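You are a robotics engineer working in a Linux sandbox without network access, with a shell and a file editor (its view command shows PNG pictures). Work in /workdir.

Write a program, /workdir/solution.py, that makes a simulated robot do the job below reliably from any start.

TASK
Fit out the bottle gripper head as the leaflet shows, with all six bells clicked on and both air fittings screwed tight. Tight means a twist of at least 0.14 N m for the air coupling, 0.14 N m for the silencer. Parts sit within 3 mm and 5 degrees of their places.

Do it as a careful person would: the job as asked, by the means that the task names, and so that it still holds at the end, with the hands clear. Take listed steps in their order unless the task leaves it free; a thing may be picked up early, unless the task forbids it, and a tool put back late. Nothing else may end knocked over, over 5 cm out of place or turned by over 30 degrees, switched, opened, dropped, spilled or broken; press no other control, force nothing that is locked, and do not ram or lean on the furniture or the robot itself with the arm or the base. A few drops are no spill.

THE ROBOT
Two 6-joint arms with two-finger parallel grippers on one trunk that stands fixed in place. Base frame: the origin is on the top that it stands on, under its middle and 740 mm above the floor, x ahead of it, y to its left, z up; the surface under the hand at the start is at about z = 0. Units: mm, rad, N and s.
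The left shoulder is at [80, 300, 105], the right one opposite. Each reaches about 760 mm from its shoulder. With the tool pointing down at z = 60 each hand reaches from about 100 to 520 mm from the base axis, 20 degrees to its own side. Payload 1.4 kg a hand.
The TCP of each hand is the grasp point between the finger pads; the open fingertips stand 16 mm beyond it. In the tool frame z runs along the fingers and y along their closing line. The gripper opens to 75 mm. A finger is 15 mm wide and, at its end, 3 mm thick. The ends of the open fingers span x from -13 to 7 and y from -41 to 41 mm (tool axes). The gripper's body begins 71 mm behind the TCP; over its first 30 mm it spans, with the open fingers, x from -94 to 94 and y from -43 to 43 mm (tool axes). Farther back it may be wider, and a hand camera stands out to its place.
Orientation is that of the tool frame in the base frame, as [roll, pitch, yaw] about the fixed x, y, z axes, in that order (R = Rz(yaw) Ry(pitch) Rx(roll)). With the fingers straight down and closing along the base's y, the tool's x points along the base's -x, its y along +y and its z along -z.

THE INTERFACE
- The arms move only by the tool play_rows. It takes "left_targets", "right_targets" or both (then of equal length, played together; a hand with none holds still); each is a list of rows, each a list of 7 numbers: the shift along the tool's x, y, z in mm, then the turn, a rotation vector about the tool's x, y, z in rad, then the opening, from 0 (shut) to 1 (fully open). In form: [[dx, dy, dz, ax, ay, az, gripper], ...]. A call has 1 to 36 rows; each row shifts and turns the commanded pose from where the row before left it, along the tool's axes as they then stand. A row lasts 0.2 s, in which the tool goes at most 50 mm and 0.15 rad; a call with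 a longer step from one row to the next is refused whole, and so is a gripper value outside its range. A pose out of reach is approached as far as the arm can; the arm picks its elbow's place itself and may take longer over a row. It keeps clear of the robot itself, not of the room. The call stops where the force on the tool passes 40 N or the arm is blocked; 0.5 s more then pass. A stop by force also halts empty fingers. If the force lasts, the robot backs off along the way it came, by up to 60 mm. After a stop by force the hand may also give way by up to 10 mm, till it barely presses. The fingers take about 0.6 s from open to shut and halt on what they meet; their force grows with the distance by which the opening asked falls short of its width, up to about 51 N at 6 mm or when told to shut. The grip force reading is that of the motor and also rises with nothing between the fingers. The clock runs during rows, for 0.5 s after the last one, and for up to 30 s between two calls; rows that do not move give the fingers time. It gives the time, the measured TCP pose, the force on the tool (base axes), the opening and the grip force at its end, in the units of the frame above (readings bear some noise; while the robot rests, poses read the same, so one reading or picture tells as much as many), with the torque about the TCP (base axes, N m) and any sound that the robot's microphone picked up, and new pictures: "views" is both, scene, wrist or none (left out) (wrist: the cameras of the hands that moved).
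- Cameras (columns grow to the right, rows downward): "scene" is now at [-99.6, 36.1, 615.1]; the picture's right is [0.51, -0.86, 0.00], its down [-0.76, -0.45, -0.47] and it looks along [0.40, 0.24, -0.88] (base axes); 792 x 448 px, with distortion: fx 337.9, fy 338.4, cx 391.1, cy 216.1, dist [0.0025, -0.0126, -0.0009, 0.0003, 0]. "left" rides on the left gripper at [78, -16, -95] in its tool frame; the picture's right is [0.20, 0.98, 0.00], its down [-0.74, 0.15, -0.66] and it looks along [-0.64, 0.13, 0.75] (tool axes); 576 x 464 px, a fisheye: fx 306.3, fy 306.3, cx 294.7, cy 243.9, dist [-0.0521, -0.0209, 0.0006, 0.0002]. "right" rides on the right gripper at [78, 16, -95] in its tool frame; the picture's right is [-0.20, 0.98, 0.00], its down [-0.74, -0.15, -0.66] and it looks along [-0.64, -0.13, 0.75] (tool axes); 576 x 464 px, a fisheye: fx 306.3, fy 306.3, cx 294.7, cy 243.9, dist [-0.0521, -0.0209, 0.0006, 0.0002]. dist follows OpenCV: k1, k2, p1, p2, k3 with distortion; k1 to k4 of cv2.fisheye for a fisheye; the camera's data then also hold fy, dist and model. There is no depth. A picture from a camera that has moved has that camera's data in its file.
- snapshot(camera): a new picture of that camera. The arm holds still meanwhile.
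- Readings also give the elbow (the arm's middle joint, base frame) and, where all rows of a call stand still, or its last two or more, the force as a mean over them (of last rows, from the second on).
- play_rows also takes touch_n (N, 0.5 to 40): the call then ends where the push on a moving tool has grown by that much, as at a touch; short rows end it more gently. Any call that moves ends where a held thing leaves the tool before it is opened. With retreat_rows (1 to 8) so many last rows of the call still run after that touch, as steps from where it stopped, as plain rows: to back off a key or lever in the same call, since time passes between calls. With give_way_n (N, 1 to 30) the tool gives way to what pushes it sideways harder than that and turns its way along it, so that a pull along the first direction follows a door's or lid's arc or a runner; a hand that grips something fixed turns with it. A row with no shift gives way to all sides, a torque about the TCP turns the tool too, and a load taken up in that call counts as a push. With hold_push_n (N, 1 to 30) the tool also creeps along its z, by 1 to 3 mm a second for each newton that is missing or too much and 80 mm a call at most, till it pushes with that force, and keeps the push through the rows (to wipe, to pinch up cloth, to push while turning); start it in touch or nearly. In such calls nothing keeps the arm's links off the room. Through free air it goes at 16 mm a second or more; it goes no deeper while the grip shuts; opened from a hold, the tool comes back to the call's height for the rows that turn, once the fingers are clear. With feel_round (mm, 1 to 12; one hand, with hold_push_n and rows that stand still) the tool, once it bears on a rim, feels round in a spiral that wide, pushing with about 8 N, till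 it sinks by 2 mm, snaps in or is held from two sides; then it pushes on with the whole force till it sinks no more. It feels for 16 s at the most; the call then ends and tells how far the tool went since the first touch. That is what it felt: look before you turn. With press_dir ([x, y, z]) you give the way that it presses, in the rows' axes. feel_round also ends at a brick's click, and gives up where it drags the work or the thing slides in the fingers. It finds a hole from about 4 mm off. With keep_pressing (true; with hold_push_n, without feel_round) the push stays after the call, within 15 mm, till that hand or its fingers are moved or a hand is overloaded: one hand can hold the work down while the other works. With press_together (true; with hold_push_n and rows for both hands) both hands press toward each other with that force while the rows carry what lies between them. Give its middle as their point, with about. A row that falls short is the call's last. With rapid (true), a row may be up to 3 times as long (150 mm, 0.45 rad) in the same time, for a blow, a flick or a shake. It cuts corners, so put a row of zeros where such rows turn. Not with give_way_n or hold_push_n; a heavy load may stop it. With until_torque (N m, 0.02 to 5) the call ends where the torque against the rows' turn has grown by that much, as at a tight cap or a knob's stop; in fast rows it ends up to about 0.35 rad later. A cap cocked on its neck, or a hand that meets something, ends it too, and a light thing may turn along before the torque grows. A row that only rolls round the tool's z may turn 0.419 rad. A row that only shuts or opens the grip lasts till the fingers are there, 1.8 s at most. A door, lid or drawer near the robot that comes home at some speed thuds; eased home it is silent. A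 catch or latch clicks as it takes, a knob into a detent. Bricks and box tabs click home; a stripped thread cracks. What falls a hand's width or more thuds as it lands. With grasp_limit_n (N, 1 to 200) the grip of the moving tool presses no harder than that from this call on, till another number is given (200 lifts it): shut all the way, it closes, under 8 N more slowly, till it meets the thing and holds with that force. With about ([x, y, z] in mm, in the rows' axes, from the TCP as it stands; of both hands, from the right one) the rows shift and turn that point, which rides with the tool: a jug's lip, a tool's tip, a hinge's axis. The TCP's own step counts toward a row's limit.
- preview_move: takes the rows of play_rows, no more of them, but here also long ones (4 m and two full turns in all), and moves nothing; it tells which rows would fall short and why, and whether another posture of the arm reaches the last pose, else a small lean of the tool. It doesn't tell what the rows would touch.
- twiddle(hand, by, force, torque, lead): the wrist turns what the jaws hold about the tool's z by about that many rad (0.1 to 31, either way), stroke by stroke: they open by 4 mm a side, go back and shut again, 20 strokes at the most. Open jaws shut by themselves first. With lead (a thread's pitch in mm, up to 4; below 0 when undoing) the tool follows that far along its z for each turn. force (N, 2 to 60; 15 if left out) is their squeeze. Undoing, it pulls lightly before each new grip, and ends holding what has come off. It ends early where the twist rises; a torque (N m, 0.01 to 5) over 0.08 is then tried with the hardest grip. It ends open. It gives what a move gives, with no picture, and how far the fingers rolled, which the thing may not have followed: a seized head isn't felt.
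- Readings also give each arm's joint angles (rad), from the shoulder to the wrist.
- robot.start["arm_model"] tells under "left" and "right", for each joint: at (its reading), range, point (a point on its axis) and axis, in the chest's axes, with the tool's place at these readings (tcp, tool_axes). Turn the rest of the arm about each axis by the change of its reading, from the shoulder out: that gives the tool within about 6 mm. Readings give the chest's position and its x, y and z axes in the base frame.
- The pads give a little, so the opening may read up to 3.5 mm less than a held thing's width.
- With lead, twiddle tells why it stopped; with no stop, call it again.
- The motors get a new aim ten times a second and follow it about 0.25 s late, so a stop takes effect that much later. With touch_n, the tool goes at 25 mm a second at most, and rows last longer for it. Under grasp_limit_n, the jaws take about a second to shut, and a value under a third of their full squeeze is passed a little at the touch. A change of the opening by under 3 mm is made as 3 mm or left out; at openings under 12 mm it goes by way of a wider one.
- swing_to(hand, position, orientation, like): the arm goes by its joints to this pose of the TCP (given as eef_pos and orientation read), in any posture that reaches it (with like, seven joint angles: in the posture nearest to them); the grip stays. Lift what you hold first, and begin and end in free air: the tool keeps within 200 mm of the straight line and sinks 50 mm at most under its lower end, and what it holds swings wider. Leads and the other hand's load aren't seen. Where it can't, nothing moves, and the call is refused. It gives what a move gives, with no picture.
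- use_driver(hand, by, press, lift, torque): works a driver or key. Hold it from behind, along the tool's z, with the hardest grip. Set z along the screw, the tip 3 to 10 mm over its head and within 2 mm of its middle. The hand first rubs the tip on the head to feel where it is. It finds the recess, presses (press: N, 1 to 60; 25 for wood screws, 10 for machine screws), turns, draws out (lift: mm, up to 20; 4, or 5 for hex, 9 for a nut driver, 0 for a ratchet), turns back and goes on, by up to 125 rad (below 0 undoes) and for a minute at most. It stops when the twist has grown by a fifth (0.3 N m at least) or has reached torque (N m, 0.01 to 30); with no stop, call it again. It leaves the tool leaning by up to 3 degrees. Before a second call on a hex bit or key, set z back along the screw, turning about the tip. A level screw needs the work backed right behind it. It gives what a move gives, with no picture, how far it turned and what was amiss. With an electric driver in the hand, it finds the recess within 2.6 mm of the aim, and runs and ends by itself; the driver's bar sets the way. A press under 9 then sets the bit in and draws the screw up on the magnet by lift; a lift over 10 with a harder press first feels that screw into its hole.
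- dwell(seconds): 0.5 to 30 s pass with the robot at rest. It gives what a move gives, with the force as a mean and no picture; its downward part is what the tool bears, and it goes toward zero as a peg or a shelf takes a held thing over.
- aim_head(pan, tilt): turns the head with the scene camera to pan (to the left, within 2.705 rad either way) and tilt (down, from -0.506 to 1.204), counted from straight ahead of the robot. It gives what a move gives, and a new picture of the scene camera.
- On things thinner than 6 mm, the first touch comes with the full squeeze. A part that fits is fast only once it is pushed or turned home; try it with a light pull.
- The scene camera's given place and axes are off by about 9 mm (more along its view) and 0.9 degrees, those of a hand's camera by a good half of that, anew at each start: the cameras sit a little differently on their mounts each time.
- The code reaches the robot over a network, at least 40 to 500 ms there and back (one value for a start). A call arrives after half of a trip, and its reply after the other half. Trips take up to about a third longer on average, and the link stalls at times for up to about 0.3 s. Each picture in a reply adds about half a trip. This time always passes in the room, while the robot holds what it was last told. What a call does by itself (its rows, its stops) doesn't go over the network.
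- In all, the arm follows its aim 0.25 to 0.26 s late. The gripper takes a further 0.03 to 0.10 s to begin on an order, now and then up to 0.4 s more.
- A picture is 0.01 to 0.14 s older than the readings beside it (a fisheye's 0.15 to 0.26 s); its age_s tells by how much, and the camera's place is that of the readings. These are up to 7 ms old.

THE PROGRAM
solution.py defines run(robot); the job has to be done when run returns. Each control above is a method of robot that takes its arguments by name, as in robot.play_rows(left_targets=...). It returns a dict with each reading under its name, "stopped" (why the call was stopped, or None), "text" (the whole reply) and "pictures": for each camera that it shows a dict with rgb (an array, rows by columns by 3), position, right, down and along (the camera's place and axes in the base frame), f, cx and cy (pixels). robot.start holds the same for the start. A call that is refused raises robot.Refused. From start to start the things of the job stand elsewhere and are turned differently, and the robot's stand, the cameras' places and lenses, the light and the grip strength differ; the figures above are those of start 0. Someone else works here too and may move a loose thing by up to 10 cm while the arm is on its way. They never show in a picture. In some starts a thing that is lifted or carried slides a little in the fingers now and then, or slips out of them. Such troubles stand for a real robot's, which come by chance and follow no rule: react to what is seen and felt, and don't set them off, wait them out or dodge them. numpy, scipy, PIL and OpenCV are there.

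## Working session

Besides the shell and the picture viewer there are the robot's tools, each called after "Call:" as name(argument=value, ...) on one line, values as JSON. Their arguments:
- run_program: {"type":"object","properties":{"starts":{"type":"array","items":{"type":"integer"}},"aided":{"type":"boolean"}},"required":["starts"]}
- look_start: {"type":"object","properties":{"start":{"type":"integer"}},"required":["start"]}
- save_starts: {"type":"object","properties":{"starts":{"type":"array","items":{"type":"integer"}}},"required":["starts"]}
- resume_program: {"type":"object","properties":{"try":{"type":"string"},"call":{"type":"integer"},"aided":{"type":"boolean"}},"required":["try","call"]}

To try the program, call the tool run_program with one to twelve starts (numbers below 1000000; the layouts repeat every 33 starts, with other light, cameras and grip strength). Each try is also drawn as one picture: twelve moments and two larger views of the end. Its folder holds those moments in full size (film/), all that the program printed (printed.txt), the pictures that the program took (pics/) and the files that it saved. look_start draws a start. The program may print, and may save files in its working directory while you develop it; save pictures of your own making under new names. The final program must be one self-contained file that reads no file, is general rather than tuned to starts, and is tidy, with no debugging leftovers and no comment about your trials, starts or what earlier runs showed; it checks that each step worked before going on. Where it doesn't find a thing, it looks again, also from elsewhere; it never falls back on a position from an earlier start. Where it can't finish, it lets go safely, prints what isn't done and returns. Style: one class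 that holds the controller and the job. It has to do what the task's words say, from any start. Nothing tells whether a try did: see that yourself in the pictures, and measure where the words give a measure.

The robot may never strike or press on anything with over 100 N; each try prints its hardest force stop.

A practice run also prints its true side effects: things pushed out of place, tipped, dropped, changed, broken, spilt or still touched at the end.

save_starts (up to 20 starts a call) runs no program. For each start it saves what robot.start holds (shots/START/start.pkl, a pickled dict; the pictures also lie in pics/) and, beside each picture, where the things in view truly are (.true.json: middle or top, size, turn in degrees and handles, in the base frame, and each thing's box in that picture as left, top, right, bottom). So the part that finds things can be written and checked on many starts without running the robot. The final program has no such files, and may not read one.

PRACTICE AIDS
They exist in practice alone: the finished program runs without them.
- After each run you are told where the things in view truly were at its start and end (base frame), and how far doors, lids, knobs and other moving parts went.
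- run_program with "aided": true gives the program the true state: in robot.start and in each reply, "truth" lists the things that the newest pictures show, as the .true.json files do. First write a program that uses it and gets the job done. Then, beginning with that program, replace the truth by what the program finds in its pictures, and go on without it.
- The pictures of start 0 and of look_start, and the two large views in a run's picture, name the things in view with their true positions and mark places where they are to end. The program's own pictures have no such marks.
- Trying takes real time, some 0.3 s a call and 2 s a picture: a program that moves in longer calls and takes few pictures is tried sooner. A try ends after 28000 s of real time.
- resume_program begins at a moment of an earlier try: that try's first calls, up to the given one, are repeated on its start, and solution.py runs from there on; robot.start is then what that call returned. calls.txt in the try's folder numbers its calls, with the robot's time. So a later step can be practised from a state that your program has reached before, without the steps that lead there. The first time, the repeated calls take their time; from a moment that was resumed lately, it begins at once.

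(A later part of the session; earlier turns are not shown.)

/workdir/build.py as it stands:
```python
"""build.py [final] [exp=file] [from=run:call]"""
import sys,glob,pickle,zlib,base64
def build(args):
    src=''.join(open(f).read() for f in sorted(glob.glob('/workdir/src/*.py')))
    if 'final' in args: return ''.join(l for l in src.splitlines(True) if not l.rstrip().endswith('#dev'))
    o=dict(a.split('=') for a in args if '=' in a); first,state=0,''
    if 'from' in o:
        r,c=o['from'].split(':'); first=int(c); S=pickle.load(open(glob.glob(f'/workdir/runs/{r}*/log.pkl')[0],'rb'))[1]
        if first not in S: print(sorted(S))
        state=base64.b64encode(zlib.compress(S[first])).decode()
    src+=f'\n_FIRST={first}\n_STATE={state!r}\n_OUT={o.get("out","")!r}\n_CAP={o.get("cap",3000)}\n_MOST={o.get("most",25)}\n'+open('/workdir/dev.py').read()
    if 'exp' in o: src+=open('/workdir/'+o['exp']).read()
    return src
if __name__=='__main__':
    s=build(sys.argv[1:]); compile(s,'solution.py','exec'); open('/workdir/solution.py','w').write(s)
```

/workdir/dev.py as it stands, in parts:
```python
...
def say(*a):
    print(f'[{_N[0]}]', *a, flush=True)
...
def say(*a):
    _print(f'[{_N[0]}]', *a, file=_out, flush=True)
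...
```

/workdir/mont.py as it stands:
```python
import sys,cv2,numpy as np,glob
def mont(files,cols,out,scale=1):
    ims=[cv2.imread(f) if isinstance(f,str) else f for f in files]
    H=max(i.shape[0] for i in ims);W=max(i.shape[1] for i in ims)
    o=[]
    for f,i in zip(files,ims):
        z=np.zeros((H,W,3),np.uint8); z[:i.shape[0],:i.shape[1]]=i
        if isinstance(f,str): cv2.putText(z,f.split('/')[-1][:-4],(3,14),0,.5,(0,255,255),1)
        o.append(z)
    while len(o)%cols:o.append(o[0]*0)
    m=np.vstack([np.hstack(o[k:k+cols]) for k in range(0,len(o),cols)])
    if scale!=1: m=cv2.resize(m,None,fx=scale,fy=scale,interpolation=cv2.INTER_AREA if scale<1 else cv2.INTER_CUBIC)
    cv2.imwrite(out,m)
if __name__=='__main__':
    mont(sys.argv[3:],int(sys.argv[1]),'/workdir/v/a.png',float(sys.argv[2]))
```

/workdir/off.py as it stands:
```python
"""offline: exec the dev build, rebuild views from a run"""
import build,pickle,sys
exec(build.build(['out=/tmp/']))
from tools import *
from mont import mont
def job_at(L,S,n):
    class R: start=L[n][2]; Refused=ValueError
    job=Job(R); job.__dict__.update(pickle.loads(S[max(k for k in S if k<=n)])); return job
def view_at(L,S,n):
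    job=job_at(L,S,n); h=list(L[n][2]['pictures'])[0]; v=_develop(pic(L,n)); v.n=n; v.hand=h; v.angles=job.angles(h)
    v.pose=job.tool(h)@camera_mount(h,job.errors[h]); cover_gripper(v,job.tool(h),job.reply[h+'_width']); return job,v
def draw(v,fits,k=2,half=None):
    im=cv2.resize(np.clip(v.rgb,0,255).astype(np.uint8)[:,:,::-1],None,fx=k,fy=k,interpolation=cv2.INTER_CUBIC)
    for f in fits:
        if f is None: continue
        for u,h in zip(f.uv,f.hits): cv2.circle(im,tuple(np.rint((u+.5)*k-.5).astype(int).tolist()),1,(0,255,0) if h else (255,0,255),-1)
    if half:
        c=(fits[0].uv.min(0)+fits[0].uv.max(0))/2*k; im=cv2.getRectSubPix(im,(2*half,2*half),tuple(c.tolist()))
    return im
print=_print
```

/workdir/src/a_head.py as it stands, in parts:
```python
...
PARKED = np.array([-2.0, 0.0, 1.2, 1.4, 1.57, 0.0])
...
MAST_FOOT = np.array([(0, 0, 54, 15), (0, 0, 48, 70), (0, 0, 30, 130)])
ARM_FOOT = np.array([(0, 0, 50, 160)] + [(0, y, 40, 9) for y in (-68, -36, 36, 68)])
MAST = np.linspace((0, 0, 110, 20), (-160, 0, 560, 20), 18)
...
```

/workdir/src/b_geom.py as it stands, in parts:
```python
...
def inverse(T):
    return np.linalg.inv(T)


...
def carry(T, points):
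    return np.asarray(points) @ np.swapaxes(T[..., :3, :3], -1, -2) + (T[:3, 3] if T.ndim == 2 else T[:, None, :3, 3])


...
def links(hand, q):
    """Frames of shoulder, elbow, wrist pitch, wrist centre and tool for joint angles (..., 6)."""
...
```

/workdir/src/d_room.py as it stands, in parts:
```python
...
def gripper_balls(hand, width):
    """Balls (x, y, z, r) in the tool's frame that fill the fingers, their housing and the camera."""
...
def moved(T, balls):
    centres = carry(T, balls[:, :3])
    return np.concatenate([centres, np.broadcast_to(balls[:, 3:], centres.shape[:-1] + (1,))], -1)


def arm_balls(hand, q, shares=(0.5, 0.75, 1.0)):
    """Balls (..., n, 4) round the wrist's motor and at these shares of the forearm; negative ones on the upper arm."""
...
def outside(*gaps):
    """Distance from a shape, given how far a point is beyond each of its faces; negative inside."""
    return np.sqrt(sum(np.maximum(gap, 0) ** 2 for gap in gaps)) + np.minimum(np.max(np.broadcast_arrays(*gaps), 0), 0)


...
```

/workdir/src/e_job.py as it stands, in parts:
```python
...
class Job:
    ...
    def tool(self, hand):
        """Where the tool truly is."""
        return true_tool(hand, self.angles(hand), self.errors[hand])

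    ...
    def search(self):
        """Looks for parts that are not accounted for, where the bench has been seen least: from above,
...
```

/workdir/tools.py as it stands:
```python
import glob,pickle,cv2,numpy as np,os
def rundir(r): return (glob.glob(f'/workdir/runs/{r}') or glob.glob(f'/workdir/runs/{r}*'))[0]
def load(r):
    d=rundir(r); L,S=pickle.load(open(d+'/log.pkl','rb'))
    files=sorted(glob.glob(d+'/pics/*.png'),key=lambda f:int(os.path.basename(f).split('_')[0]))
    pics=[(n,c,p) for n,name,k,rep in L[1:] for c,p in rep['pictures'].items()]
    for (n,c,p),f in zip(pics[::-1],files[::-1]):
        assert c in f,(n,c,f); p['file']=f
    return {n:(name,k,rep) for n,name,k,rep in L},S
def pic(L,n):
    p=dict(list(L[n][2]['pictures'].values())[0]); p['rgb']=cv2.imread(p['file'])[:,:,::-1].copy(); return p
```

```bash
cd /workdir; cat > u4.py <<'E'
exec(open('off.py').read())
good,bad=pickle.load(open('selfcol.pkl','rb')); h='left'
def gaps(q):
    T=links(h,q)[-1]; b=np.concatenate([moved(T,gripper_balls(h,45)),arm_balls(h,q)],-2); n=len(gripper_balls(h,45))
    p,r=b[...,:3],b[...,3]
    def balls(B,sl=slice(None)): return (np.linalg.norm(p[:,sl,None]-B[...,:3],axis=-1)-B[...,3]-r[:,sl,None]).min((1,2))
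    def posts(P): return np.min([(outside(np.hypot(p[...,0]-x,p[...,1]-y)-rad,p[...,2]-top)-r).min(1) for x,y,rad,top in P],0)
    up=arm_balls(h,q,(-1,-.75,-.5,-.25))[:,None,:4]
    return dict(mast=balls(MAST)-8,mfoot=posts(MAST_FOOT),own=posts(ARM_FOOT+[60,300,0,0]),oth=posts(ARM_FOOT+[60,-300,0,0]),otharm=balls(arm_balls('right',PARKED,(-1,-.7,-.35,0,.35)))-8,upper=balls(up,slice(0,n)),q2=(2.45-q[:,2])*100)
G,B=gaps(good[::3]),gaps(bad)
K=list(G); Bm=np.array([B[k] for k in K]); Gm=np.array([G[k] for k in K])
for i,k in enumerate(K):
    own=Bm.argmin(0)==i
    print(k,own.sum(),'bad pct',np.percentile(Bm[i][own],[5,50,80,95,100]) if own.any() else '', 'good low',np.percentile(Gm[i],[0,.1,1,3]))
for m in (0,3,10,15,20): print(m,(Bm.min(0)>m).mean(),(Gm.min(0)<m).mean())
for q,b in zip(bad[Bm.min(0)>8],Bm.T[Bm.min(0)>8]): print(q,b.round())
E
python3 u4.py | head -70
```

```text
mast 394 bad pct [-28.1   -9.12   0.03   7.2   13.08] good low [-25.63 -11.83  -2.73   7.8 ]
mfoot 27 bad pct [-9.53 -3.54  1.74  7.77 24.81] good low [-10.54  -3.49  12.68  34.13]
own 52 bad pct [-22.15 -11.62  -1.48  10.36  18.35] good low [-20.48 -10.78   7.75  23.17]
oth 8 bad pct [-17.33   4.91  13.26  26.53  31.05] good low [-13.49   0.17  44.67  78.64]
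otharm 5 bad pct [ 5.42 13.21 20.94 25.57 27.12] good low [-12.27  -0.84  35.45  71.8 ]
upper 82 bad pct [-21.2  -11.98  -2.08   5.65  12.97] good low [-14.71  -8.23   4.83  17.54]
q2 78 bad pct [-24.89  -2.89   5.11   8.82  14.32] good low [-35.93 -24.01  -6.55   4.62]
0 0.2306501547987616 0.04496124031007752
3 0.15479876160990713 0.06060606060606061
10 0.03560371517027864 0.10049330514446793
15 0.009287925696594427 0.14066243833685693
20 0.0046439628482972135 0.18224101479915433
[ 0.81 -0.72  2.36  1.35  1.73  0.8 ] [166. 169.  11. 400. 418.  10.   9.]
[ 0.78 -0.68  2.29  1.43  1.7   1.19] [126. 134.  13. 384. 406.  18.  16.]
[ 1.27 -0.13  2.31  1.23  1.38  0.41] [ 79.  61.  35. 271. 286.  41.  14.]
[ 1.67  0.7   1.14  0.94  1.38 -0.46] [ 22.  49. 257.  14.  13. 207. 131.]
[1.48 0.41 1.85 0.08 1.86 0.27] [ 59.  32. 185.  31.  60. 238.  60.]
[ 2.27 -0.14  1.31  1.36  1.51 -0.27] [ 11. 180. 184. 365. 338. 107. 114.]
[ 2.26 -0.68  2.34  1.41  1.39 -1.28] [102. 137.  10. 390. 404.  11.  11.]
[ 2.28 -0.18  1.35  1.39  1.62 -0.17] [  8. 168. 175. 361. 333.  98. 110.]
[ 2.26 -0.27  1.58  1.09  1.5  -0.07] [  9. 165. 158. 361. 331. 128.  87.]
[ 2.68 -0.62  2.26  1.45  1.66  1.06] [151. 168.  18. 424. 458.  19.  19.]
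[ 0.58 -0.7   2.34  1.37  1.55 -0.91] [201. 196.  11. 412. 450.  13.  11.]
[ 1.01 -0.29  2.31  1.48  1.83 -0.61] [159. 155.  20. 340. 354.  14.  14.]
[1.43 0.34 1.57 1.36 1.44 0.3 ] [ 12.   8. 173. 138. 132. 107.  88.]
[ 1.67 -0.35  2.37  1.25  1.5   0.49] [ 35.  60.  34. 290. 301.  26.   8.]
[ 1.58  0.62  1.24  1.05  1.24 -0.93] [ 51.  76. 248.  35.  27. 223. 121.]
[ 2.3  -0.13  1.43  1.37  1.55  0.35] [ 13. 164. 183. 365. 334. 119. 102.]
[ 2.29 -0.2   1.47  1.35  1.65 -0.28] [ 13. 144. 160. 349. 335.  99.  98.]
[ 2.21 -0.13  2.36  1.19  1.85 -0.58] [ 45.  51.  29. 306. 344.  31.   9.]
[ 1.85 -0.36  1.89  1.2   1.02 -0.88] [ 10.  78. 108. 322. 286. 108.  56.]
[ 2.28 -0.14  1.35  1.4   1.52  0.29] [ 10. 175. 189. 374. 331. 113. 110.]
[ 2.26 -0.15  1.4   1.38  1.48  0.31] [ 10. 172. 186. 369. 332. 115. 105.]
[ 2.29  0.02  1.66  1.36  1.78 -0.53] [ 11.  49. 151. 297. 318. 100.  79.]
[ 2.28 -0.24  1.47  1.21  1.56 -0.02] [  8. 173. 168. 367. 333. 122.  98.]
[ 2.31 -0.1   1.4   1.38  1.61 -0.06] [ 11. 149. 168. 360. 333.  97. 105.]
[ 0.93 -0.21  2.37  1.2   1.36  0.44] [128. 114.  33. 312. 354.  38.   8.]
[ 1.   -0.31  2.32  1.39  1.73 -0.52] [152. 145.  26. 340. 353.  13.  13.]
[ 0.51 -0.38  2.3   1.42  1.7  -0.58] [225. 213.  25. 415. 453.  13.  15.]
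[1.51 0.51 1.53 0.61 1.89 0.53] [ 41.  25. 221.  35.  54. 234.  92.]
[ 2.29 -0.17  1.39  1.39  1.56  0.05] [ 12. 165. 171. 375. 335.  99. 106.]
[ 2.23 -0.18  1.32  1.4   1.48 -0.28] [  9. 178. 180. 368. 337. 100. 113.]
[ 2.31 -0.14  1.32  1.37  1.57  0.07] [ 12. 182. 184. 380. 336. 106. 113.]
[ 1.43  0.49  1.52  0.47  1.51 -0.08] [ 79.  65. 221.  18.  38. 242.  93.]
[1.52 0.75 1.02 1.29 1.9  1.3 ] [ 68. 105. 266.  42.  19. 219. 143.]
[ 0.85 -0.27  2.28  1.44  1.75 -0.4 ] [179. 169.  23. 365. 378.   8.  17.]
[ 2.19 -0.26  1.66  1.31  1.57 -0.24] [  8. 105. 126. 344. 325.  84.  79.]
[ 2.27 -0.62  2.36  1.37  1.55  1.04] [ 93. 130.  13. 385. 397.  12.   9.]
[ 2.25 -0.22  1.46  1.36  1.6  -0.31] [ 10. 147. 160. 351. 333.  98.  99.]
```

```bash
cd /workdir; cat > u5.py <<'E'
exec(open('off.py').read())
good,bad=pickle.load(open('selfcol.pkl','rb')); h='left'
sel=lambda q:q[(q[:,2]>2.0)&(q[:,0]<1.3)]
good,bad=sel(good),sel(bad); print(len(good),len(bad))
def seg(p,a,b):
    a=np.asarray(a,float);b=np.asarray(b,float);d=b-a;t=(((p-a)*d).sum(-1)/(d*d).sum(-1)).clip(0,1);return np.linalg.norm(p-a-t[...,None]*d,axis=-1)
def feats(q):
    up,fo,pi,wr,to=links(h,q); P={};F={}
    for x in (-80,-55,-28,0): 
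        for z in (-74,-37,0,40): P[f'wr{x},{z}']=(wr@[x,0,z,1])[:,:3]
    for x in (-80,-44,0,40,80):
        for y in (-30,-16,0,30):
            for z in (-130,-100,-80,-40,0): P[f'to{x},{y},{z}']=(to@[x,y,z,1])[:,:3]
    fixed={'own':((60,300,0),(60,300,105)),'own2':((60,300,0),(60,300,60)),'upper':(up[:,:3,3],fo[:,:3,3])}
    for k,p in P.items():
        for n,(a,b) in fixed.items(): F[k,n]=seg(p,a,b)
    return F
G,B=feats(good),feats(bad); left=np.ones(len(bad),bool)
for it in range(8):
    k=max(G,key=lambda k:(left&(B[k]<np.sort(G[k])[12])).sum()); th=np.sort(G[k])[12]; c=left&(B[k]<th)
    print(k,round(th,1),c.sum(),bad[c].mean(0).round(2)); left&=~c
print(left.sum())
im=np.full((700,900,3),255,np.uint8)
for Q,c in((good,(0,170,0)),(bad,(0,0,255))):
    for q in Q: cv2.circle(im,(int(q[3]*550),int(700-(q[2]-2)*700)),2,c,-1)
cv2.imwrite('v/a.png',im)
E
rm -f v/a.png; python3 u5.py | head -70
```

```text
3778 140
('to80,-16,-130', 'upper') 65.7 50 [ 0.7  -0.73  2.37  1.23  1.55 -0.08]
('to-80,0,-40', 'own2') 177.5 39 [ 0.69 -0.56  2.42  1.3   1.6   0.12]
('to80,-30,-100', 'own') 74.1 16 [ 0.6  -0.85  2.41  1.2   1.23 -0.64]
('to-80,0,0', 'upper') 142.7 8 [ 0.54 -0.72  2.31  1.42  1.61  0.07]
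('to-80,0,-100', 'own') 170.4 5 [ 0.68 -0.84  2.53  1.23  1.99  0.75]
('to40,-30,-40', 'own2') 89.0 3 [ 0.59 -0.57  2.42  1.21  1.52 -0.67]
('to80,-16,-130', 'own') 83.9 3 [ 0.75 -0.86  2.5   0.82  1.67  0.15]
('to0,30,0', 'own2') 95.6 2 [ 0.85 -0.47  2.36  1.3   1.56  0.57]
14
```

View /workdir/v/a.png

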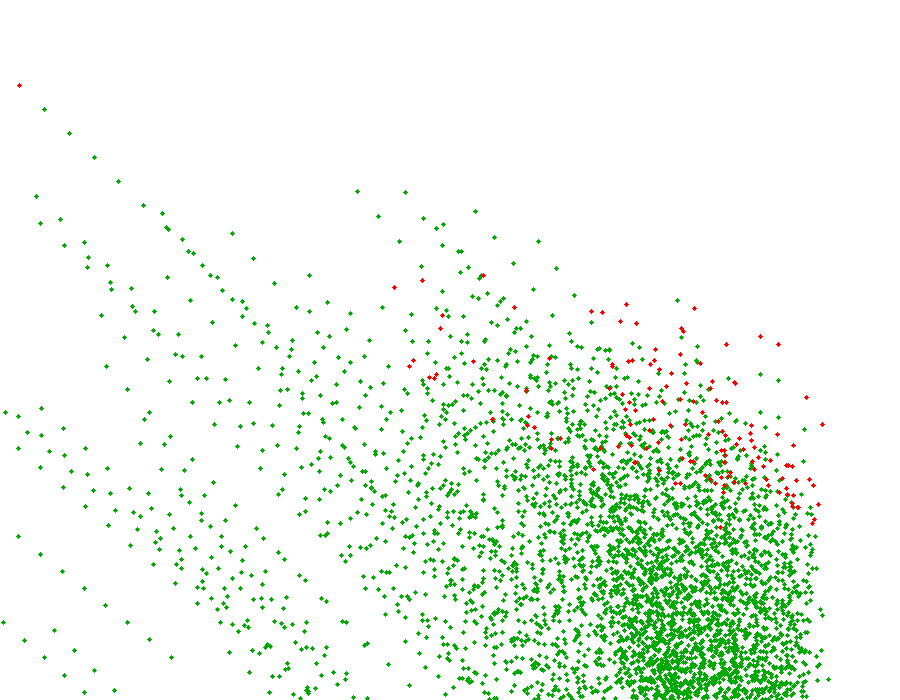

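```bash
cd /workdir; cat >> u5.py <<'E'
def rule(q,pts,r1,r2):
    up,fo,pi,wr,to=links(h,q); g=np.inf
    for p in pts:
        c=(to@[*p,1])[:,:3]; g=np.minimum(g,np.minimum(seg(c,up[:,:3,3],fo[:,:3,3])-r1,seg(c,(60,300,0),(60,300,105))-r2))
    return g
print()
for pts in ([(80,-16,-115)],[(80,-16,-130)],[(80,-16,-100)],[(80,-16,-130),(60,0,-60)],[(80,-16,-130),(20,0,-20)],[(80,-16,-130),(80,0,-80)]):
  for r1,r2 in((70,85),(75,95),(80,100),(90,90),(100,100)):
    print(pts,r1,r2,round((rule(bad,pts,r1,r2)>0).mean(),2),round((rule(good,pts,r1,r2)<0).mean(),3))
for q in ([0.47,-0.97,2.52,0.95,1.9,0.42],[0.4,-0.76,2.48,0.97,1.81,0.33],[0.1,-0.68,2.56,0.87,1.5,0.25],[1.03,-0.73,2.52,0.66,1.56,0.01]):
    print(rule(np.array([q]),[(80,-16,-130)],0,999)[0]+999,rule(np.array([q]),[(80,-16,-130)],0,-999))
E
python3 u5.py | tail -35
```

```text
[(80, -16, -115)] 70 85 0.38 0.032
[(80, -16, -115)] 75 95 0.36 0.06
[(80, -16, -115)] 80 100 0.36 0.085
[(80, -16, -115)] 90 90 0.29 0.136
[(80, -16, -115)] 100 100 0.23 0.211
[(80, -16, -130)] 70 85 0.47 0.016
[(80, -16, -130)] 75 95 0.38 0.04
[(80, -16, -130)] 80 100 0.36 0.062
[(80, -16, -130)] 90 90 0.33 0.11
[(80, -16, -130)] 100 100 0.27 0.183
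[(80, -16, -100)] 70 85 0.38 0.049
[(80, -16, -100)] 75 95 0.34 0.079
[(80, -16, -100)] 80 100 0.28 0.106
[(80, -16, -100)] 90 90 0.26 0.163
[(80, -16, -100)] 100 100 0.21 0.236
[(80, -16, -130), (60, 0, -60)] 70 85 0.32 0.052
[(80, -16, -130), (60, 0, -60)] 75 95 0.24 0.085
[(80, -16, -130), (60, 0, -60)] 80 100 0.21 0.111
[(80, -16, -130), (60, 0, -60)] 90 90 0.17 0.163
[(80, -16, -130), (60, 0, -60)] 100 100 0.14 0.24
[(80, -16, -130), (20, 0, -20)] 70 85 0.38 0.023
[(80, -16, -130), (20, 0, -20)] 75 95 0.26 0.049
[(80, -16, -130), (20, 0, -20)] 80 100 0.22 0.074
[(80, -16, -130), (20, 0, -20)] 90 90 0.16 0.125
[(80, -16, -130), (20, 0, -20)] 100 100 0.11 0.207
[(80, -16, -130), (80, 0, -80)] 70 85 0.34 0.075
[(80, -16, -130), (80, 0, -80)] 75 95 0.29 0.109
[(80, -16, -130), (80, 0, -80)] 80 100 0.24 0.137
[(80, -16, -130), (80, 0, -80)] 90 90 0.2 0.195
[(80, -16, -130), (80, 0, -80)] 100 100 0.16 0.27
78.2220683381455 [69.76]
82.70009725020452 [70.29]
76.73399655009007 [64.87]
82.52030182686372 [66.11]
```

```bash
cd /workdir; cat > u2.py <<'E'
import pickle,re,collections
out=pickle.load(open('runs/019_start5/prev.pkl','rb'))+pickle.load(open('runs/019_start8/prev.pkl','rb'))
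c=collections.Counter()
for h,qs,r in out:
    if 'short' not in r['text']: continue
    last=' 18 (' in r['text']
    t=re.sub(r'[-\d.]+','#',r['text'].split(' rad',1)[1])[:190]; c[last,t]+=1
for t,n in c.most_common(12): print(n,t)
E
python3 u2.py; grep -h -B1 -A6 "again" runs/018_start{0,1,2,5,6,8,12,19,21,22}/say.txt | grep -i "again" | cut -c1-150
```

```text
330 (True, '; no clear posture reaches the last pose from here; it does with the tool turned by [#, #, #] rad about the base axes)')
231 (True, '; no clear posture reaches the last pose from here)')
54 (True, '; another posture of the arm reaches the last pose)')
15 (False, '; another posture of the arm reaches the last pose)')
13 (False, '; no clear posture reaches the last pose from here; it does with the tool turned by [#, #, #] rad about the base axes)')
8 (False, '; no clear posture reaches the last pose from here)')
[244] stopped: stopped in row 4 (right hand): it sank and bears again, or is held from two sides; the commanded pose is now the measured one
stopped in row 4 (right hand): it sank and bears again, or is held from two sides; the commanded pose is now the measured one
[373] !! Trying again: a move was stopped: stopped in row 5 (left hand): the held thing left the tool; the commanded pose is now the measured one
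[511] stopped: stopped in row 4 (left hand): it sank and bears again, or is held from two sides; the commanded pose is now the measured one
stopped in row 4 (left hand): it sank and bears again, or is held from two sides; the commanded pose is now the measured one
[610] !! Trying again: a move was stopped: stopped in row 6 (left hand): the held thing left the tool; the commanded pose is now the measured one
[341] stopped: stopped in row 4 (left hand): it sank and bears again, or is held from two sides; the commanded pose is now the measured one
stopped in row 4 (left hand): it sank and bears again, or is held from two sides; the commanded pose is now the measured one
[282] stopped: stopped in row 4 (right hand): it sank and bears again, or is held from two sides; the commanded pose is now the measured one
stopped in row 4 (right hand): it sank and bears again, or is held from two sides; the commanded pose is now the measured one
[505] stopped: stopped in row 4 (left hand): it sank and bears again, or is held from two sides; the commanded pose is now the measured one
stopped in row 4 (left hand): it sank and bears again, or is held from two sides; the commanded pose is now the measured one
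[627] !! Trying again: a silencer does not go in
[571] stopped: stopped in row 4 (left hand): it sank and bears again, or is held from two sides; the commanded pose is now the measured one
stopped in row 4 (left hand): it sank and bears again, or is held from two sides; the commanded pose is now the measured one
[174] stopped: stopped in row 4 (right hand): it sank and bears again, or is held from two sides; the commanded pose is now the measured one
stopped in row 4 (right hand): it sank and bears again, or is held from two sides; the commanded pose is now the measured one
[299] stopped: stopped in row 4 (right hand): it sank and bears again, or is held from two sides; the commanded pose is now the measured one
stopped in row 4 (right hand): it sank and bears again, or is held from two sides; the commanded pose is now the measured one
[466] stopped: stopped in row 4 (left hand): it sank and bears again, or is held from two sides; the commanded pose is now the measured one
stopped in row 4 (left hand): it sank and bears again, or is held from two sides; the commanded pose is now the measured one
[586] !! Trying again: a swing was stopped: stopped in row 8 (left hand): the held thing left the tool; the commanded pose is now the measured one
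[143] !! Trying again: a pin does not come down to the table
[249] stopped: stopped in row 4 (right hand): it sank and bears again, or is held from two sides; the commanded pose is now the measured one
stopped in row 4 (right hand): it sank and bears again, or is held from two sides; the commanded pose is now the measured one
[447] !! Trying again: a coupling does not come down to the table
[439] !! Trying again: a swing was stopped: stopped in row 11 (left hand): the held thing left the tool; the commanded pose is now the measured one
[490] !! Trying again: a move was stopped: stopped in row 4 (left hand): the held thing left the tool; the commanded pose is now the measured one
[500] !! Trying again: a bell does not come down to the table
```

```bash
cd /workdir; cat > u6.py <<'E'
exec(open('off.py').read())
import glob,re
for d in sorted(glob.glob('runs/0*')):
    if not os.path.exists(d+'/log.pkl') or not os.path.exists(d+'/say.txt'): continue
    if 'left the tool' not in open(d+'/say.txt').read(): continue
    L,S=load(d[5:]); 
    for n,(name,k,r) in L.items():
        if 'left the tool' in (r.get('stopped') or ''):
            h='left' if 'left_targets' in k else 'right'
            g=max(m for m in L if m<n and 'grasp_limit_n' in L[m][1])
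            try:
                job=job_at(L,S,n); at=carry(inverse(job.plate),job.tool(h)[:3,3]).round(); at0=carry(inverse(job.plate),np.array(L[g][2][h+'_eef_pos'])).round()
            except Exception as e: at=at0=None
            print(d[5:],n,'dt %.1f'%(r['time']-L[g][2]['time']),'w',L[g][2][h+'_width'],'row',re.search(r'row \d+',r['stopped'])[0],'of',len(k[h+'_targets']),at0,at,r.get('heard'))
E
python3 u6.py
```

```text
016_start0 214 dt 11.4 w 47.0 row row 1 of 1 [27.  2. 73.] [111.  -5.  36.] None
016_start0 215 dt 0.7 w 28.5 row row 2 of 2 [103.  -5.  36.] [111.  -5.  36.] None
016_start0 374 dt 1.6 w 28.0 row row 2 of 5 [ -85. -259.   38.] [ -82. -259.   79.] None
016_start0 379 dt 6.9 w 28.0 row row 1 of 4 [ -85. -259.   38.] [ -62. -259.  146.] None
016_start0 600 dt 6.4 w 26.1 row row 16 of 21 [ 78. 358.  14.] [-205.  407.  148.] thud
016_start3 273 dt 1.0 w 28.1 row row 1 of 1 [-162. -320.   38.] [-149. -315.   51.] None
016_start4 588 dt 6.7 w 25.8 row row 15 of 16 [-206.  137.   32.] [  72. -316.  163.] thud
016_start6 266 dt 11.8 w 28.6 row row 1 of 1 [  54. -452.   38.] [-38.   1. 118.] None
016_start6 267 dt 12.7 w 28.6 row row 2 of 2 [  54. -452.   38.] [-38.   1. 118.] None
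016_start6 268 dt 14.2 w 28.6 row row 1 of 1 [  54. -452.   38.] [-38.   2. 142.] None
016_start6 270 dt 17.6 w 28.6 row row 2 of 9 [  54. -452.   38.] [ -4. -24. 157.] None
016_start6 272 dt 20.0 w 28.6 row row 2 of 8 [  54. -452.   38.] [ 29. -52. 157.] None
016_start6 275 dt 24.7 w 28.6 row row 2 of 4 [  54. -452.   38.] [ 140. -310.  139.] None
016_start6 280 dt 31.2 w 28.6 row row 1 of 1 [  54. -452.   38.] [ 139. -311.   79.] None
016_start6 322 dt 0.9 w 28.1 row row 1 of 1 [  62. -492.   36.] [  65. -486.   46.] None
016_start6 343 dt 4.4 w 28.1 row row 3 of 9 [ 141. -312.   39.] [ 121. -202.  159.] None
016_start6 493 dt 2.6 w 51.7 row row 4 of 5 [-10. 382.  42.] [-11. 391. 139.] None
016_start8 248 dt 3.4 w 28.6 row row 3 of 10 [-56. 361.  38.] [ -1. 300. 163.] None
016_start8 304 dt 1.7 w 28.2 row row 2 of 5 [ -44. -220.   38.] [ -31. -223.   95.] None
016_start8 305 dt 2.3 w 28.2 row row 2 of 2 [ -44. -220.   38.] [ -31. -223.   95.] None
016_start8 311 dt 12.3 w 28.2 row row 2 of 4 [ -44. -220.   38.] [-62. 339.  68.] None
016_start8 312 dt 12.9 w 28.2 row row 1 of 2 [ -44. -220.   38.] [-62. 339.  68.] None
016_start8 315 dt 16.2 w 28.2 row row 1 of 2 [ -44. -220.   38.] [-51. 359. 162.] None
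016_start8 318 dt 19.4 w 28.2 row row 2 of 4 [ -44. -220.   38.] [-36. 390. 135.] None
016_start8 320 dt 21.5 w 28.2 row row 1 of 2 [ -44. -220.   38.] [-36. 390. 144.] None
016_start8 322 dt 23.8 w 28.2 row row 1 of 1 [ -44. -220.   38.] [-36. 390. 161.] None
016_start8 323 dt 24.4 w 28.2 row row 2 of 2 [ -44. -220.   38.] [-36. 390. 162.] None
016_start8 325 dt 26.4 w 28.2 row row 2 of 4 [ -44. -220.   38.] [-36. 389. 140.] None
016_start8 329 dt 30.9 w 28.2 row row 2 of 4 [ -44. -220.   38.] [-36. 389. 141.] None
018_start0 373 dt 2.2 w 51.7 row row 5 of 5 [-71. 334.  46.] [-61. 340. 142.] None
018_start0 610 dt 2.4 w 25.4 row row 6 of 6 [ -63. -255.   22.] [ -58. -258.  143.] None
018_start19 439 dt 5.3 w 52.8 row row 11 of 12 [194. 513.  60.] [-42. 353. 175.] thud
018_start19 490 dt 2.2 w 25.8 row row 4 of 6 [ -97. -300.   27.] [ -90. -284.  103.] None
018_start22 291 dt 13.9 w 13.2 row row 1 of 1 [-52. -85.  79.] [  33. -504.   35.] None
018_start6 586 dt 123.0 w 57.3 row row 8 of 10 [ 91. 351.  20.] [-143.  442.  167.] thud
```

```bash
cd /workdir; for s in 0 1 2 5 6 8 12 19 21 22; do echo "== $s"; awk '/(coupling|silencer) (left|right) cost/{p=($0 ~ /-> \[ +0\. +-?146/)} p' runs/018_start$s/say.txt | grep -E "cost|held|over|lower|felt|sits|NOT" | cut -c1-135 | sed 's/F \[.*//' ; done | head -230
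```

```text
== 0
[494] coupling left cost -2.9 [301. 518.   0.] 0 -> [  0. 146.   0.] lean 9 t 832.0
[506]   held [0.44, 0.43, 0.26, 0.28, 0.08, 0.38, 0.49, 0.46, 0.21, 0.23, 0.21] [-1.49  0.54  0.34  0.14  1.38 -0.03]
[508]    over off [ 0.3 -0.9  1.1] [-0.2 -0.1 -0. ] 
[509]    lower off [-0.6 -1.5  9.6] [0.2 0.  0.2] 
[510]    lower off [-0.6 -1.1  9.7] [0.1 0.2 0.3] 
[511] stopped: stopped in row 4 (left hand): it sank and bears again, or is held from two sides; the commanded pose is now the measured
stopped in row 4 (left hand): it sank and bears again, or is held from two sides; the commanded pose is now the measured one
[511]    felt off [-2.4  1.8  3.8] [-1.2  0.4  0.6] 
[568]   sits (0.69, array([-0.16,  0.25,  0.57, -0.12,  0.29,  0.  ]))
[601] silencer left cost -4.2 [253.  -8.   0.] 0 -> [   0. -146.    0.] lean 9 t 1039.0
[610] stopped: stopped in row 6 (left hand): the held thing left the tool; the commanded pose is now the measured one
[610] !! Trying again: a move was stopped: stopped in row 6 (left hand): the held thing left the tool; the commanded pose is now the me
[615] silencer left cost -4.2 [259. -14.  -1.] 0 -> [   0. -146.    0.] lean 9 t 1057.1
[626]   held [0.76, 0.83] [ 0.19  0.48 -1.65  0.37 -0.89 -0.14]
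[628]    over off [-0.3 -0.1  0.9] [-0.1 -0.2  0.2] 
[629]    lower off [ 0.9 -0.9  3.8] [0.2 0.2 0.1] 
[681]   sits (0.85, array([ 0.26, -0.42, -0.64,  0.11,  0.22, -0.  ]))
== 1
[447] coupling right cost -4.1 [189.  18.   0.] 0 -> [  0. 146.   0.] lean 9 t 774.0
[459]   held [0.48, 0.5, 0.16, 0.2, 0.22, 0.49, 0.48, 0.48, 0.15, 0.31, 0.18] [-0.09 -0.06 -0.13 -0.06  0.03  0.01]
[461]    over off [-0.   1.   0.4] [0.2 0.  0.1] 
[462]    lower off [-0.9  1.2  5.9] [0.1 0.2 0.1] 
[517]   sits (0.79, array([ 0.1 ,  0.24,  1.02,  0.14, -0.17, -0.  ]))
[536] silencer right cost -2.5 [264.  90.   0.] 0 -> [   0. -146.    0.] lean 9 t 966.2
[547]   held [0.79, 0.87] [ 0.25 -0.25 -2.02 -0.42 -1.79  0.12]
[549]    over off [-0.8 -0.3  1.7] [0.2 0.3 0.2] 
[550]    lower off [-0.3  0.8 11.2] [-0.1  0.1 -0.1] 
[551]    lower off [-0.5  0.4 11.2] [-0.1  0.1 -0.2] 
[552]    felt off [-0.4  0.4 10.4] [-0.3 -0.2 -0.5] 
[554]   held [0.81, 0.81] [ 0.09 -0.01  0.01 -0.04  0.    0.01]
[556]    over off [-0.6  0.5  1.6] [0.2 0.4 0. ] 
[557]    lower off [-1.6  0.8 10.9] [0.1 0.6 0.1] 
[558]    lower off [-2.1  0.8 11.4] [0.1 0.4 0.1] 
[559]    felt off [-1.8  0.6 10.3] [-0.  -0.4 -0.1] 
[561]   held [0.74, 0.74] [ 0.09  0.06 -0.04  0.02  0.02 -0.  ]
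[563]    over off [-1.1 -0.1  1.4] [0.1 0.4 0.1] 
[564]    lower off [ 0.5 -0.6  4.2] [-0.1 -0.1  0.1] 
[615]   sits (0.92, array([ 0.2 , -0.29, -0.09,  0.09, -0.1 , -0.  ]))
== 2
[473] coupling left cost -2.7 [168. 613.   0.] 0 -> [  0. 146.   0.] lean 9 t 822.9
[485]   held [0.56, 0.58] [-0.55  0.15 -0.6  -0.13  0.17  0.02]
[487]    over off [-0.4 -0.1  1.7] [-0.   0.  -0.1] 
[488]    lower off [-0.1  0.4 10. ] [-0.   0.   0.1] 
[489]    lower off [-0.2  0.6  9.9] [ 0.  -0.1  0. ] 
[490]    felt off [0.  1.1 9.8] [ 0.1  0.1 -0.1] 
[492]   held [0.54, 0.58] [-0.14  0.02 -0.06  0.05  0.07 -0.01]
[495]    over off [-0.5  0.7  0.5] [ 0.  -0.1  0.1] 
[496]    lower off [0.7 0.3 9.5] [ 0.1 -0.2 -0.1] 
[497]    lower off [0.5 0.3 9.4] [ 0.2 -0.3 -0.1] 
[498]    felt off [1.  0.8 9.2] [ 0.2  0.3 -0.4] 
[500]   held [0.54, 0.59] [ 0.08  0.03  0.05 -0.12  0.07  0.02]
[502]    over off [-0.6 -0.8  2.4] [-0.2 -0.1  0.1] 
[503]    lower off [-1.3 -0.8  9.2] [-0.2 -0.   0.1] 
[504]    lower off [-1.3 -1.1  9.1] [ 0.2  0.2 -0.1] 
[505] stopped: stopped in row 4 (left hand): it sank and bears again, or is held from two sides; the commanded pose is now the measured
stopped in row 4 (left hand): it sank and bears again, or is held from two sides; the commanded pose is now the measured one
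[505]    felt off [-1.1  0.6  3.5] [ 1.3  1.1 -0.5] 
[563]   sits (0.75, array([ 0.25,  0.53,  0.33,  0.05, -0.  ,  0.  ]))
[595] silencer left cost -4.1 [249. -15.   0.] 0 -> [   0. -146.    0.] lean 9 t 1071.7
[607]   held [0.69, 0.69] [-0.56  0.34 -0.57  0.23  0.05 -0.03]
[609]    over off [-0.1  0.7  0.8] [ 0.1 -0.  -0.1] 
[610]    lower off [-0.4  1.5  9.1] [-0.  -0.2 -0.1] 
[611]    lower off [-0.5  1.1  9. ] [ 0.1 -0.1  0.1] 
[612]    felt off [-0.5  1.3  8.3] [-0.2 -0.4 -0.4] 
[614]   held [0.71, 0.73] [-0.11  0.08 -0.4   0.12  0.1  -0.02]
[616]    over off [-0.6  0.6  1.9] [0.1 0.2 0. ] 
[617]    lower off [-2.   1.3  9.4] [-0.1  0.1 -0.1] 
[618]    lower off [-1.8  1.6  9.2] [0.1 0.1 0. ] 
[619]    felt off [-1.6  1.3  8.7] [-0.1 -0.6 -0.4] 
[621]   held [0.71, 0.71] [ 0.07 -0.02 -0.14  0.04  0.04 -0.01]
[623]    over off [-0.3  0.4  2.7] [0.2 0.1 0.2] 
[624]    lower off [-1.2 -0.1  8.9] [-0.1  0.1  0.1] 
[625]    lower off [-1.  -0.1  8.9] [0.1 0.4 0.1] 
[626]    felt off [-0.8  0.2  8.2] [-0.1 -0.2 -0.9] 
[633]   held [0.84, 0.89] [ 0.08 -0.01 -0.1   0.01  0.03 -0.  ]
[637] silencer left cost -4.1 [223. -15.  -0.] 0 -> [   0. -146.    0.] lean 9 t 1170.6
[649]   held [0.58, 0.65] [ 0.14  0.37 -1.37  0.56 -0.22 -0.14]
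[651]    over off [ 0.3 -1.   1.8] [0.2 0.  0.1] 
[652]    lower off [2.4 0.4 3.9] [-0.1 -0.2  0.2] 
[708]   sits (0.78, array([ 0.31, -0.45, -0.87,  0.13,  0.19,  0.  ]))
== 5
[451] coupling left cost -1.7 [346. 383.   0.] 0 -> [  0. 146.   0.] lean 20 t 765.1
[463]   held [0.71, 0.76] [-1.6   0.24 -0.74 -0.24  0.22  0.15]
[465]    over off [-0.1 -0.4  0.8] [-0.  0.  0.] 
[466]    lower off [0.7 0.  5.2] [ 0.1 -0.3  0.2] 
[521]   sits (0.89, array([ 0.4 , -0.16,  0.54, -0.06,  0.04,  0.  ]))
[537] silencer left cost -6.6 [348. 409.   0.] 0 -> [   0. -146.    0.] lean 20 t 929.9
[549]   held [0.87, 0.85] [ 1.13  0.4   0.99  0.29 -0.07 -0.1 ]
[552]    over off [-0.3 -0.8  0.5] [-0.1 -0.  -0.2] 
[553]    lower off [-0.5  0.2 12.2] [-0.2 -0.1 -0.2] 
[554]    lower off [ 0.  -0.1 12. ] [-0.2 -0.  -0.1] 
[555]    felt off [-0.1 -0.4  9.9] [-0.2 -1.3 -0.3] 
[557]   held [0.75, 0.75] [ 0.25  0.02 -0.12  0.09 -0.01 -0.03]
[560]    over off [-0.8 -0.7 -0.3] [-0.1  0.3 -0.1] 
[561]    lower off [-1.2  0.3 12. ] [-0.6 -0.  -0.1] 
[562]    lower off [-1.4 -0.3 11.8] [-0.6 -0.  -0.1] 
[563]    felt off [-2.9 -1.1 10. ] [-0.8 -1.  -0.8] 
[565]   held [0.79, 0.83] [-0.1  -0.01  0.06  0.04 -0.04 -0.02]
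[568]    over off [ 0.3 -0.6  0.9] [-0.1  0.1  0.2] 
[569]    lower off [-0.4 -0.5 12.2] [-0.   0.2  0.1] 
[570]    lower off [-0.6  0.  11.8] [-0.1  0.1 -0.1] 
[571] stopped: stopped in row 4 (left hand): it sank and bears again, or is held from two sides; the commanded pose is now the measured
stopped in row 4 (left hand): it sank and bears again, or is held from two sides; the commanded pose is now the measured one
[571]    felt off [0.9 0.5 4.7] [-0.2 -0.3 -0.5] 
[633]   sits (0.93, array([ 0.23, -0.01,  0.07, -0.05, -0.14, -0.  ]))
== 6
[441] coupling left cost -1.7 [349. 414.   0.] 0 -> [  0. 146.   0.] lean 20 t 789.5
[453]   held [0.63, 0.7] [-0.38  0.39 -0.43 -0.16  0.91  0.07]
[456]    over off [ 0.3 -0.3 -0.8] [ 0.3  0.1 -0.1] 
[457]    lower off [ 1.5  0.3 10.8] [-0.2 -0.1  0.4] 
[458]    lower off [ 1.2  0.7 10.7] [-0.2 -0.1  0.3] 
[459]    felt off [ 0.7 -0.2 10.4] [ 0.2 -1.5  0.2] 
[461]   held [0.66, 0.68] [-0.03 -0.03 -0.03 -0.07  0.02  0.03]
[463]    over off [ 0.1 -0.3  2.2] [-0.1 -0.4  0.3] 
[464]    lower off [ 0.2  0.4 10.7] [-0.2  0.2 -0.1] 
[465]    lower off [ 0.  -0.  10.8] [-0.2  0.1 -0.1] 
[466] stopped: stopped in row 4 (left hand): it sank and bears again, or is held from two sides; the commanded pose is now the measured
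stopped in row 4 (left hand): it sank and bears again, or is held from two sides; the commanded pose is now the measured one
[466]    felt off [0.8 1.4 5.2] [ 0.1  1.3 -0.6] 
[519]   sits (0.93, array([ 0.64,  0.15,  0.14,  0.02,  0.03, -0.  ]))
[605] silencer left cost -6.5 [172.  43.   0.] 0 -> [   0. -146.    0.] lean 20 t 1164.1
[617]   held [0.77, 0.89] [-0.    0.41 -1.66  0.23 -1.48 -0.15]
[619]    over off [-0.2  1.1 -0.3] [ 0.3 -0.   0.2] 
[620]    lower off [0.6 0.2 4.6] [ 0.1  0.1 -0.1] 
[672]   sits (0.79, array([ 0.39, -0.  , -0.33, -0.26,  0.22,  0.  ]))
== 8
[457] coupling left cost -2.8 [181. -11.   0.] 0 -> [  0. 146.   0.] lean 9 t 749.2
[469]   held [0.64, 0.65] [-0.39 -0.06 -0.15  0.02 -0.01 -0.  ]
[471]    over off [0.2 0.8 0.6] [0.  0.2 0.1] 
[472]    lower off [-0.4  0.6  6.1] [0.1 0.1 0.1] 
[529]   sits (0.71, array([ 0.25,  0.21,  1.19,  0.57, -0.31, -0.  ]))
[561] silencer left cost -4.2 [246. 590.   0.] 0 -> [   0. -146.    0.] lean 9 t 941.2
[573]   held [0.72, 0.77] [-0.24  0.34 -0.77  0.    0.08 -0.  ]
[575]    over off [0.3 0.7 0.8] [0.2 0.1 0.1] 
[576]    lower off [ 0.8 -0.6  4.3] [ 0.2 -0.1  0. ] 
[632]   sits (0.92, array([ 0.15, -0.29, -0.13, -0.02,  0.11, -0.  ]))
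== 12
[430] coupling right cost -5.9 [ 292. -515.    0.] 0 -> [  0. 146.   0.] lean 9 t 740.1
[442]   held [0.17, 0.53, 0.11, 0.21, 0.22, 0.51, 0.55, 0.49, 0.17, 0.17, 0.18] [ 0.13  0.17  5.2   0.14 -1.13 -0.04]
[444]    over off [ 0.  -0.8  1.1] [-0.   0.3 -0.1] 
[445]    lower off [-0.2  0.1 11.9] [-0.1 -0.2  0.1] 
[446]    lower off [0.3 0.5 5.4] [ 0.2 -0.  -0. ] 
[508]   sits (0.81, array([-0.1 ,  0.36,  0.77, -0.08,  0.  , -0.  ]))
[540] silencer right cost -1.8 [ 292. -517.    0.] 0 -> [   0. -146.    0.] lean 0 t 952.6
[552]   held [0.73, 0.76] [-0.69  0.06 -0.86 -0.12  0.15 -0.  ]
[554]    over off [ 0.4 -0.1  1.5] [ 0.   0.  -0.1] 
[555]    lower off [ 0.9 -0.4  3.9] [-0.  -0.2 -0.1] 
[614]   sits (0.89, array([ 0.06, -0.23, -0.51,  0.03, -0.11, -0.  ]))
== 19
[511] coupling left cost -2.6 [290. 542.   0.] 0 -> [  0. 146.   0.] lean 9 t 882.7
[523]   held [0.67, 0.68] [-0.24  0.28 -0.57 -0.01  0.12  0.  ]
[525]    over off [-0.4  0.4  1.1] [-0.   0.2  0.3] 
[526]    lower off [-0.4 -0.  10.4] [-0.1 -0.  -0. ] 
[527]    lower off [-0.2 -0.8 10.1] [-0.1 -0.1 -0.2] 
[528]    felt off [-0.7 -0.4  9.9] [ 0.1 -0.8 -1. ] 
[530]   held [0.61, 0.64] [ 0.11  0.04 -0.1  -0.09  0.08  0.01]
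[532]    over off [0.5 1.1 2.4] [ 0.  -0.3  0.2] 
[533]    lower off [-0.6  0.   4.8] [0.3 0.1 0.1] 
[584]   sits (0.86, array([-0.14,  0.07,  0.96, -0.02,  0.31,  0.  ]))
[601] silencer left cost -3.9 [292. 542.   0.] 0 -> [   0. -146.    0.] lean 9 t 1061.6
[613]   held [0.84, 0.84] [-0.16  0.37 -0.63  0.09  0.13 -0.02]
[615]    over off [-0.2  0.1  0.9] [ 0.4  0.  -0. ] 
[616]    lower off [-0.8  1.  10.1] [0.4 0.2 0.2] 
[617]    lower off [-0.8  1.  10.1] [0.4 0.2 0.2] 
[618]    felt off [-0.4  1.   9.4] [-0.4 -0.4  0.3] 
[620]   held [0.75, 0.72] [ 0.13  0.05 -0.18  0.04  0.06 -0.01]
[622]    over off [-0.1  0.1  1.5] [0.2 0.2 0.2] 
[623]    lower off [ 0.8 -0.6  3.5] [ 0.  -0.1  0.1] 
[675]   sits (0.93, array([ 0.23, -0.38, -0.5 , -0.09,  0.25, -0.  ]))
== 21
[502] coupling left cost -4.9 [138.  66.   0.] 0 -> [  0. 146.   0.] lean 20 t 851.9
[514]   held [0.58, 0.69] [-1.37 -0.08 -0.01  0.16  1.03 -0.11]
[516]    over off [-0.3 -0.4  0.6] [0.1 0.  0.1] 
[517]    lower off [ 0.6 -0.2  5.9] [-0.2 -0.1  0.4] 
[570]   sits (0.93, array([ 0.04, -0.33,  0.92,  0.13,  0.09, -0.  ]))
[589] silencer right cost -5.1 [170.  98.   0.] 0 -> [   0. -146.    0.] lean 9 t 1024.5
[600]   held [0.71, 0.76] [-0.37 -0.58 -0.63 -0.36  0.06  0.05]
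[602]    over off [-0.3  0.   0.8] [0.1 0.4 0.1] 
[603]    lower off [-0.1 -0.2  9.9] [-0.1  0.2  0.1] 
[604]    lower off [ 0.1 -0.3 10.4] [-0.  -0.   0.1] 
[605]    felt off [ 1.1 -1.9  1.2] [ 0.5 -0.6 -1.2] 
[665]   sits (0.92, array([ 0.05, -0.48, -0.58, -0.  ,  0.  , -0.  ]))
== 22
[566] coupling left cost -3.7 [192. 126.   0.] 0 -> [  0. 146.   0.] lean 20 t 847.5
[578]   held [0.61, 0.68] [-0.37 -0.08 -0.02 -0.09  2.25  0.06]
[580]    over off [ 0.1 -0.   1.3] [-0.  -0.  -0.1] 
[581]    lower off [ 0.8 -0.6  5.5] [-0.1 -0.4  0.1] 
[637]   sits (0.89, array([ 0.08, -0.45,  0.96,  0.06, -0.03, -0.  ]))
[671] silencer right cost -5.7 [121.  26.   0.] 0 -> [   0. -146.    0.] lean 9 t 1034.4
[682]   held [0.71, 0.86] [-1.34 -0.06 -1.87 -0.43 -1.42  0.12]
[684]    over off [-0.5 -0.3  0.5] [0.4 0.  0.1] 
[685]    lower off [0.9 0.8 4.1] [-0.3  0.  -0.1] 
[747]   sits (0.98, array([ 0.2 , -0.56, -0.54,  0.26,  0.18, -0.  ]))
```

```bash
cd /workdir; python3 - <<'E'
from tools import *
for r,ns in (('018_start1',(552,559)),('018_start2',(490,498,505,612,619)),('018_start5',(555,571)),('018_start21',(605,))):
    L,S=load(r)
    for n in ns: print(r,n,round(L[n][2]['time']-L[n-1][2]['time'],1),{k:v for k,v in L[n][2].items() if 'feel' in k or 'felt' in k}, L[n][2]['text'].split('\n')[0][:150], '|', L[n][2]['text'].split('\n')[-1][:250])
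E
rm -f v/a.png; python3 - <<'E'
import cv2
from mont import mont
ims=[]
for r,n in (('0',506),('1',459),('2',485),('12',442),('1',547),('2',607),('5',549),('19',613)):
    im=cv2.imread(f'runs/018_start{r}/fit{n:04d}.jpg')[250:550,420:720]; im=cv2.resize(im,(370,370),interpolation=cv2.INTER_CUBIC); cv2.putText(im,f'{r}:{n}',(3,16),0,.6,(0,255,255),2); ims.append(im)
mont(ims,4,'v/a.png')
E
```

```text
018_start1 552 17.3 {} time: 1014.1 | head pan, tilt: [-1.072, 1.1]
018_start1 559 17.3 {} time: 1038.5 | head pan, tilt: [-1.072, 1.1]
018_start2 490 17.2 {} time: 864.2 | head pan, tilt: [1.058, 1.1]
018_start2 498 17.2 {} time: 888.5 | head pan, tilt: [1.058, 1.1]
018_start2 505 10.8 {} time: 905.8 | stopped in row 4 (left hand): it sank and bears again, or is held from two sides; the commanded pose is now the measured one
018_start2 612 17.2 {} time: 1110.1 | head pan, tilt: [1.058, 1.1]
018_start2 619 17.3 {} time: 1133.7 | head pan, tilt: [1.058, 1.1]
018_start5 555 17.3 {} time: 975.7 | head pan, tilt: [-0.033, 0.949]
018_start5 571 6.4 {} time: 1015.3 | stopped in row 4 (left hand): it sank and bears again, or is held from two sides; the commanded pose is now the measured one
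018_start21 605 17.4 {} time: 1069.7 | head pan, tilt: [1.3, 1.098]
```

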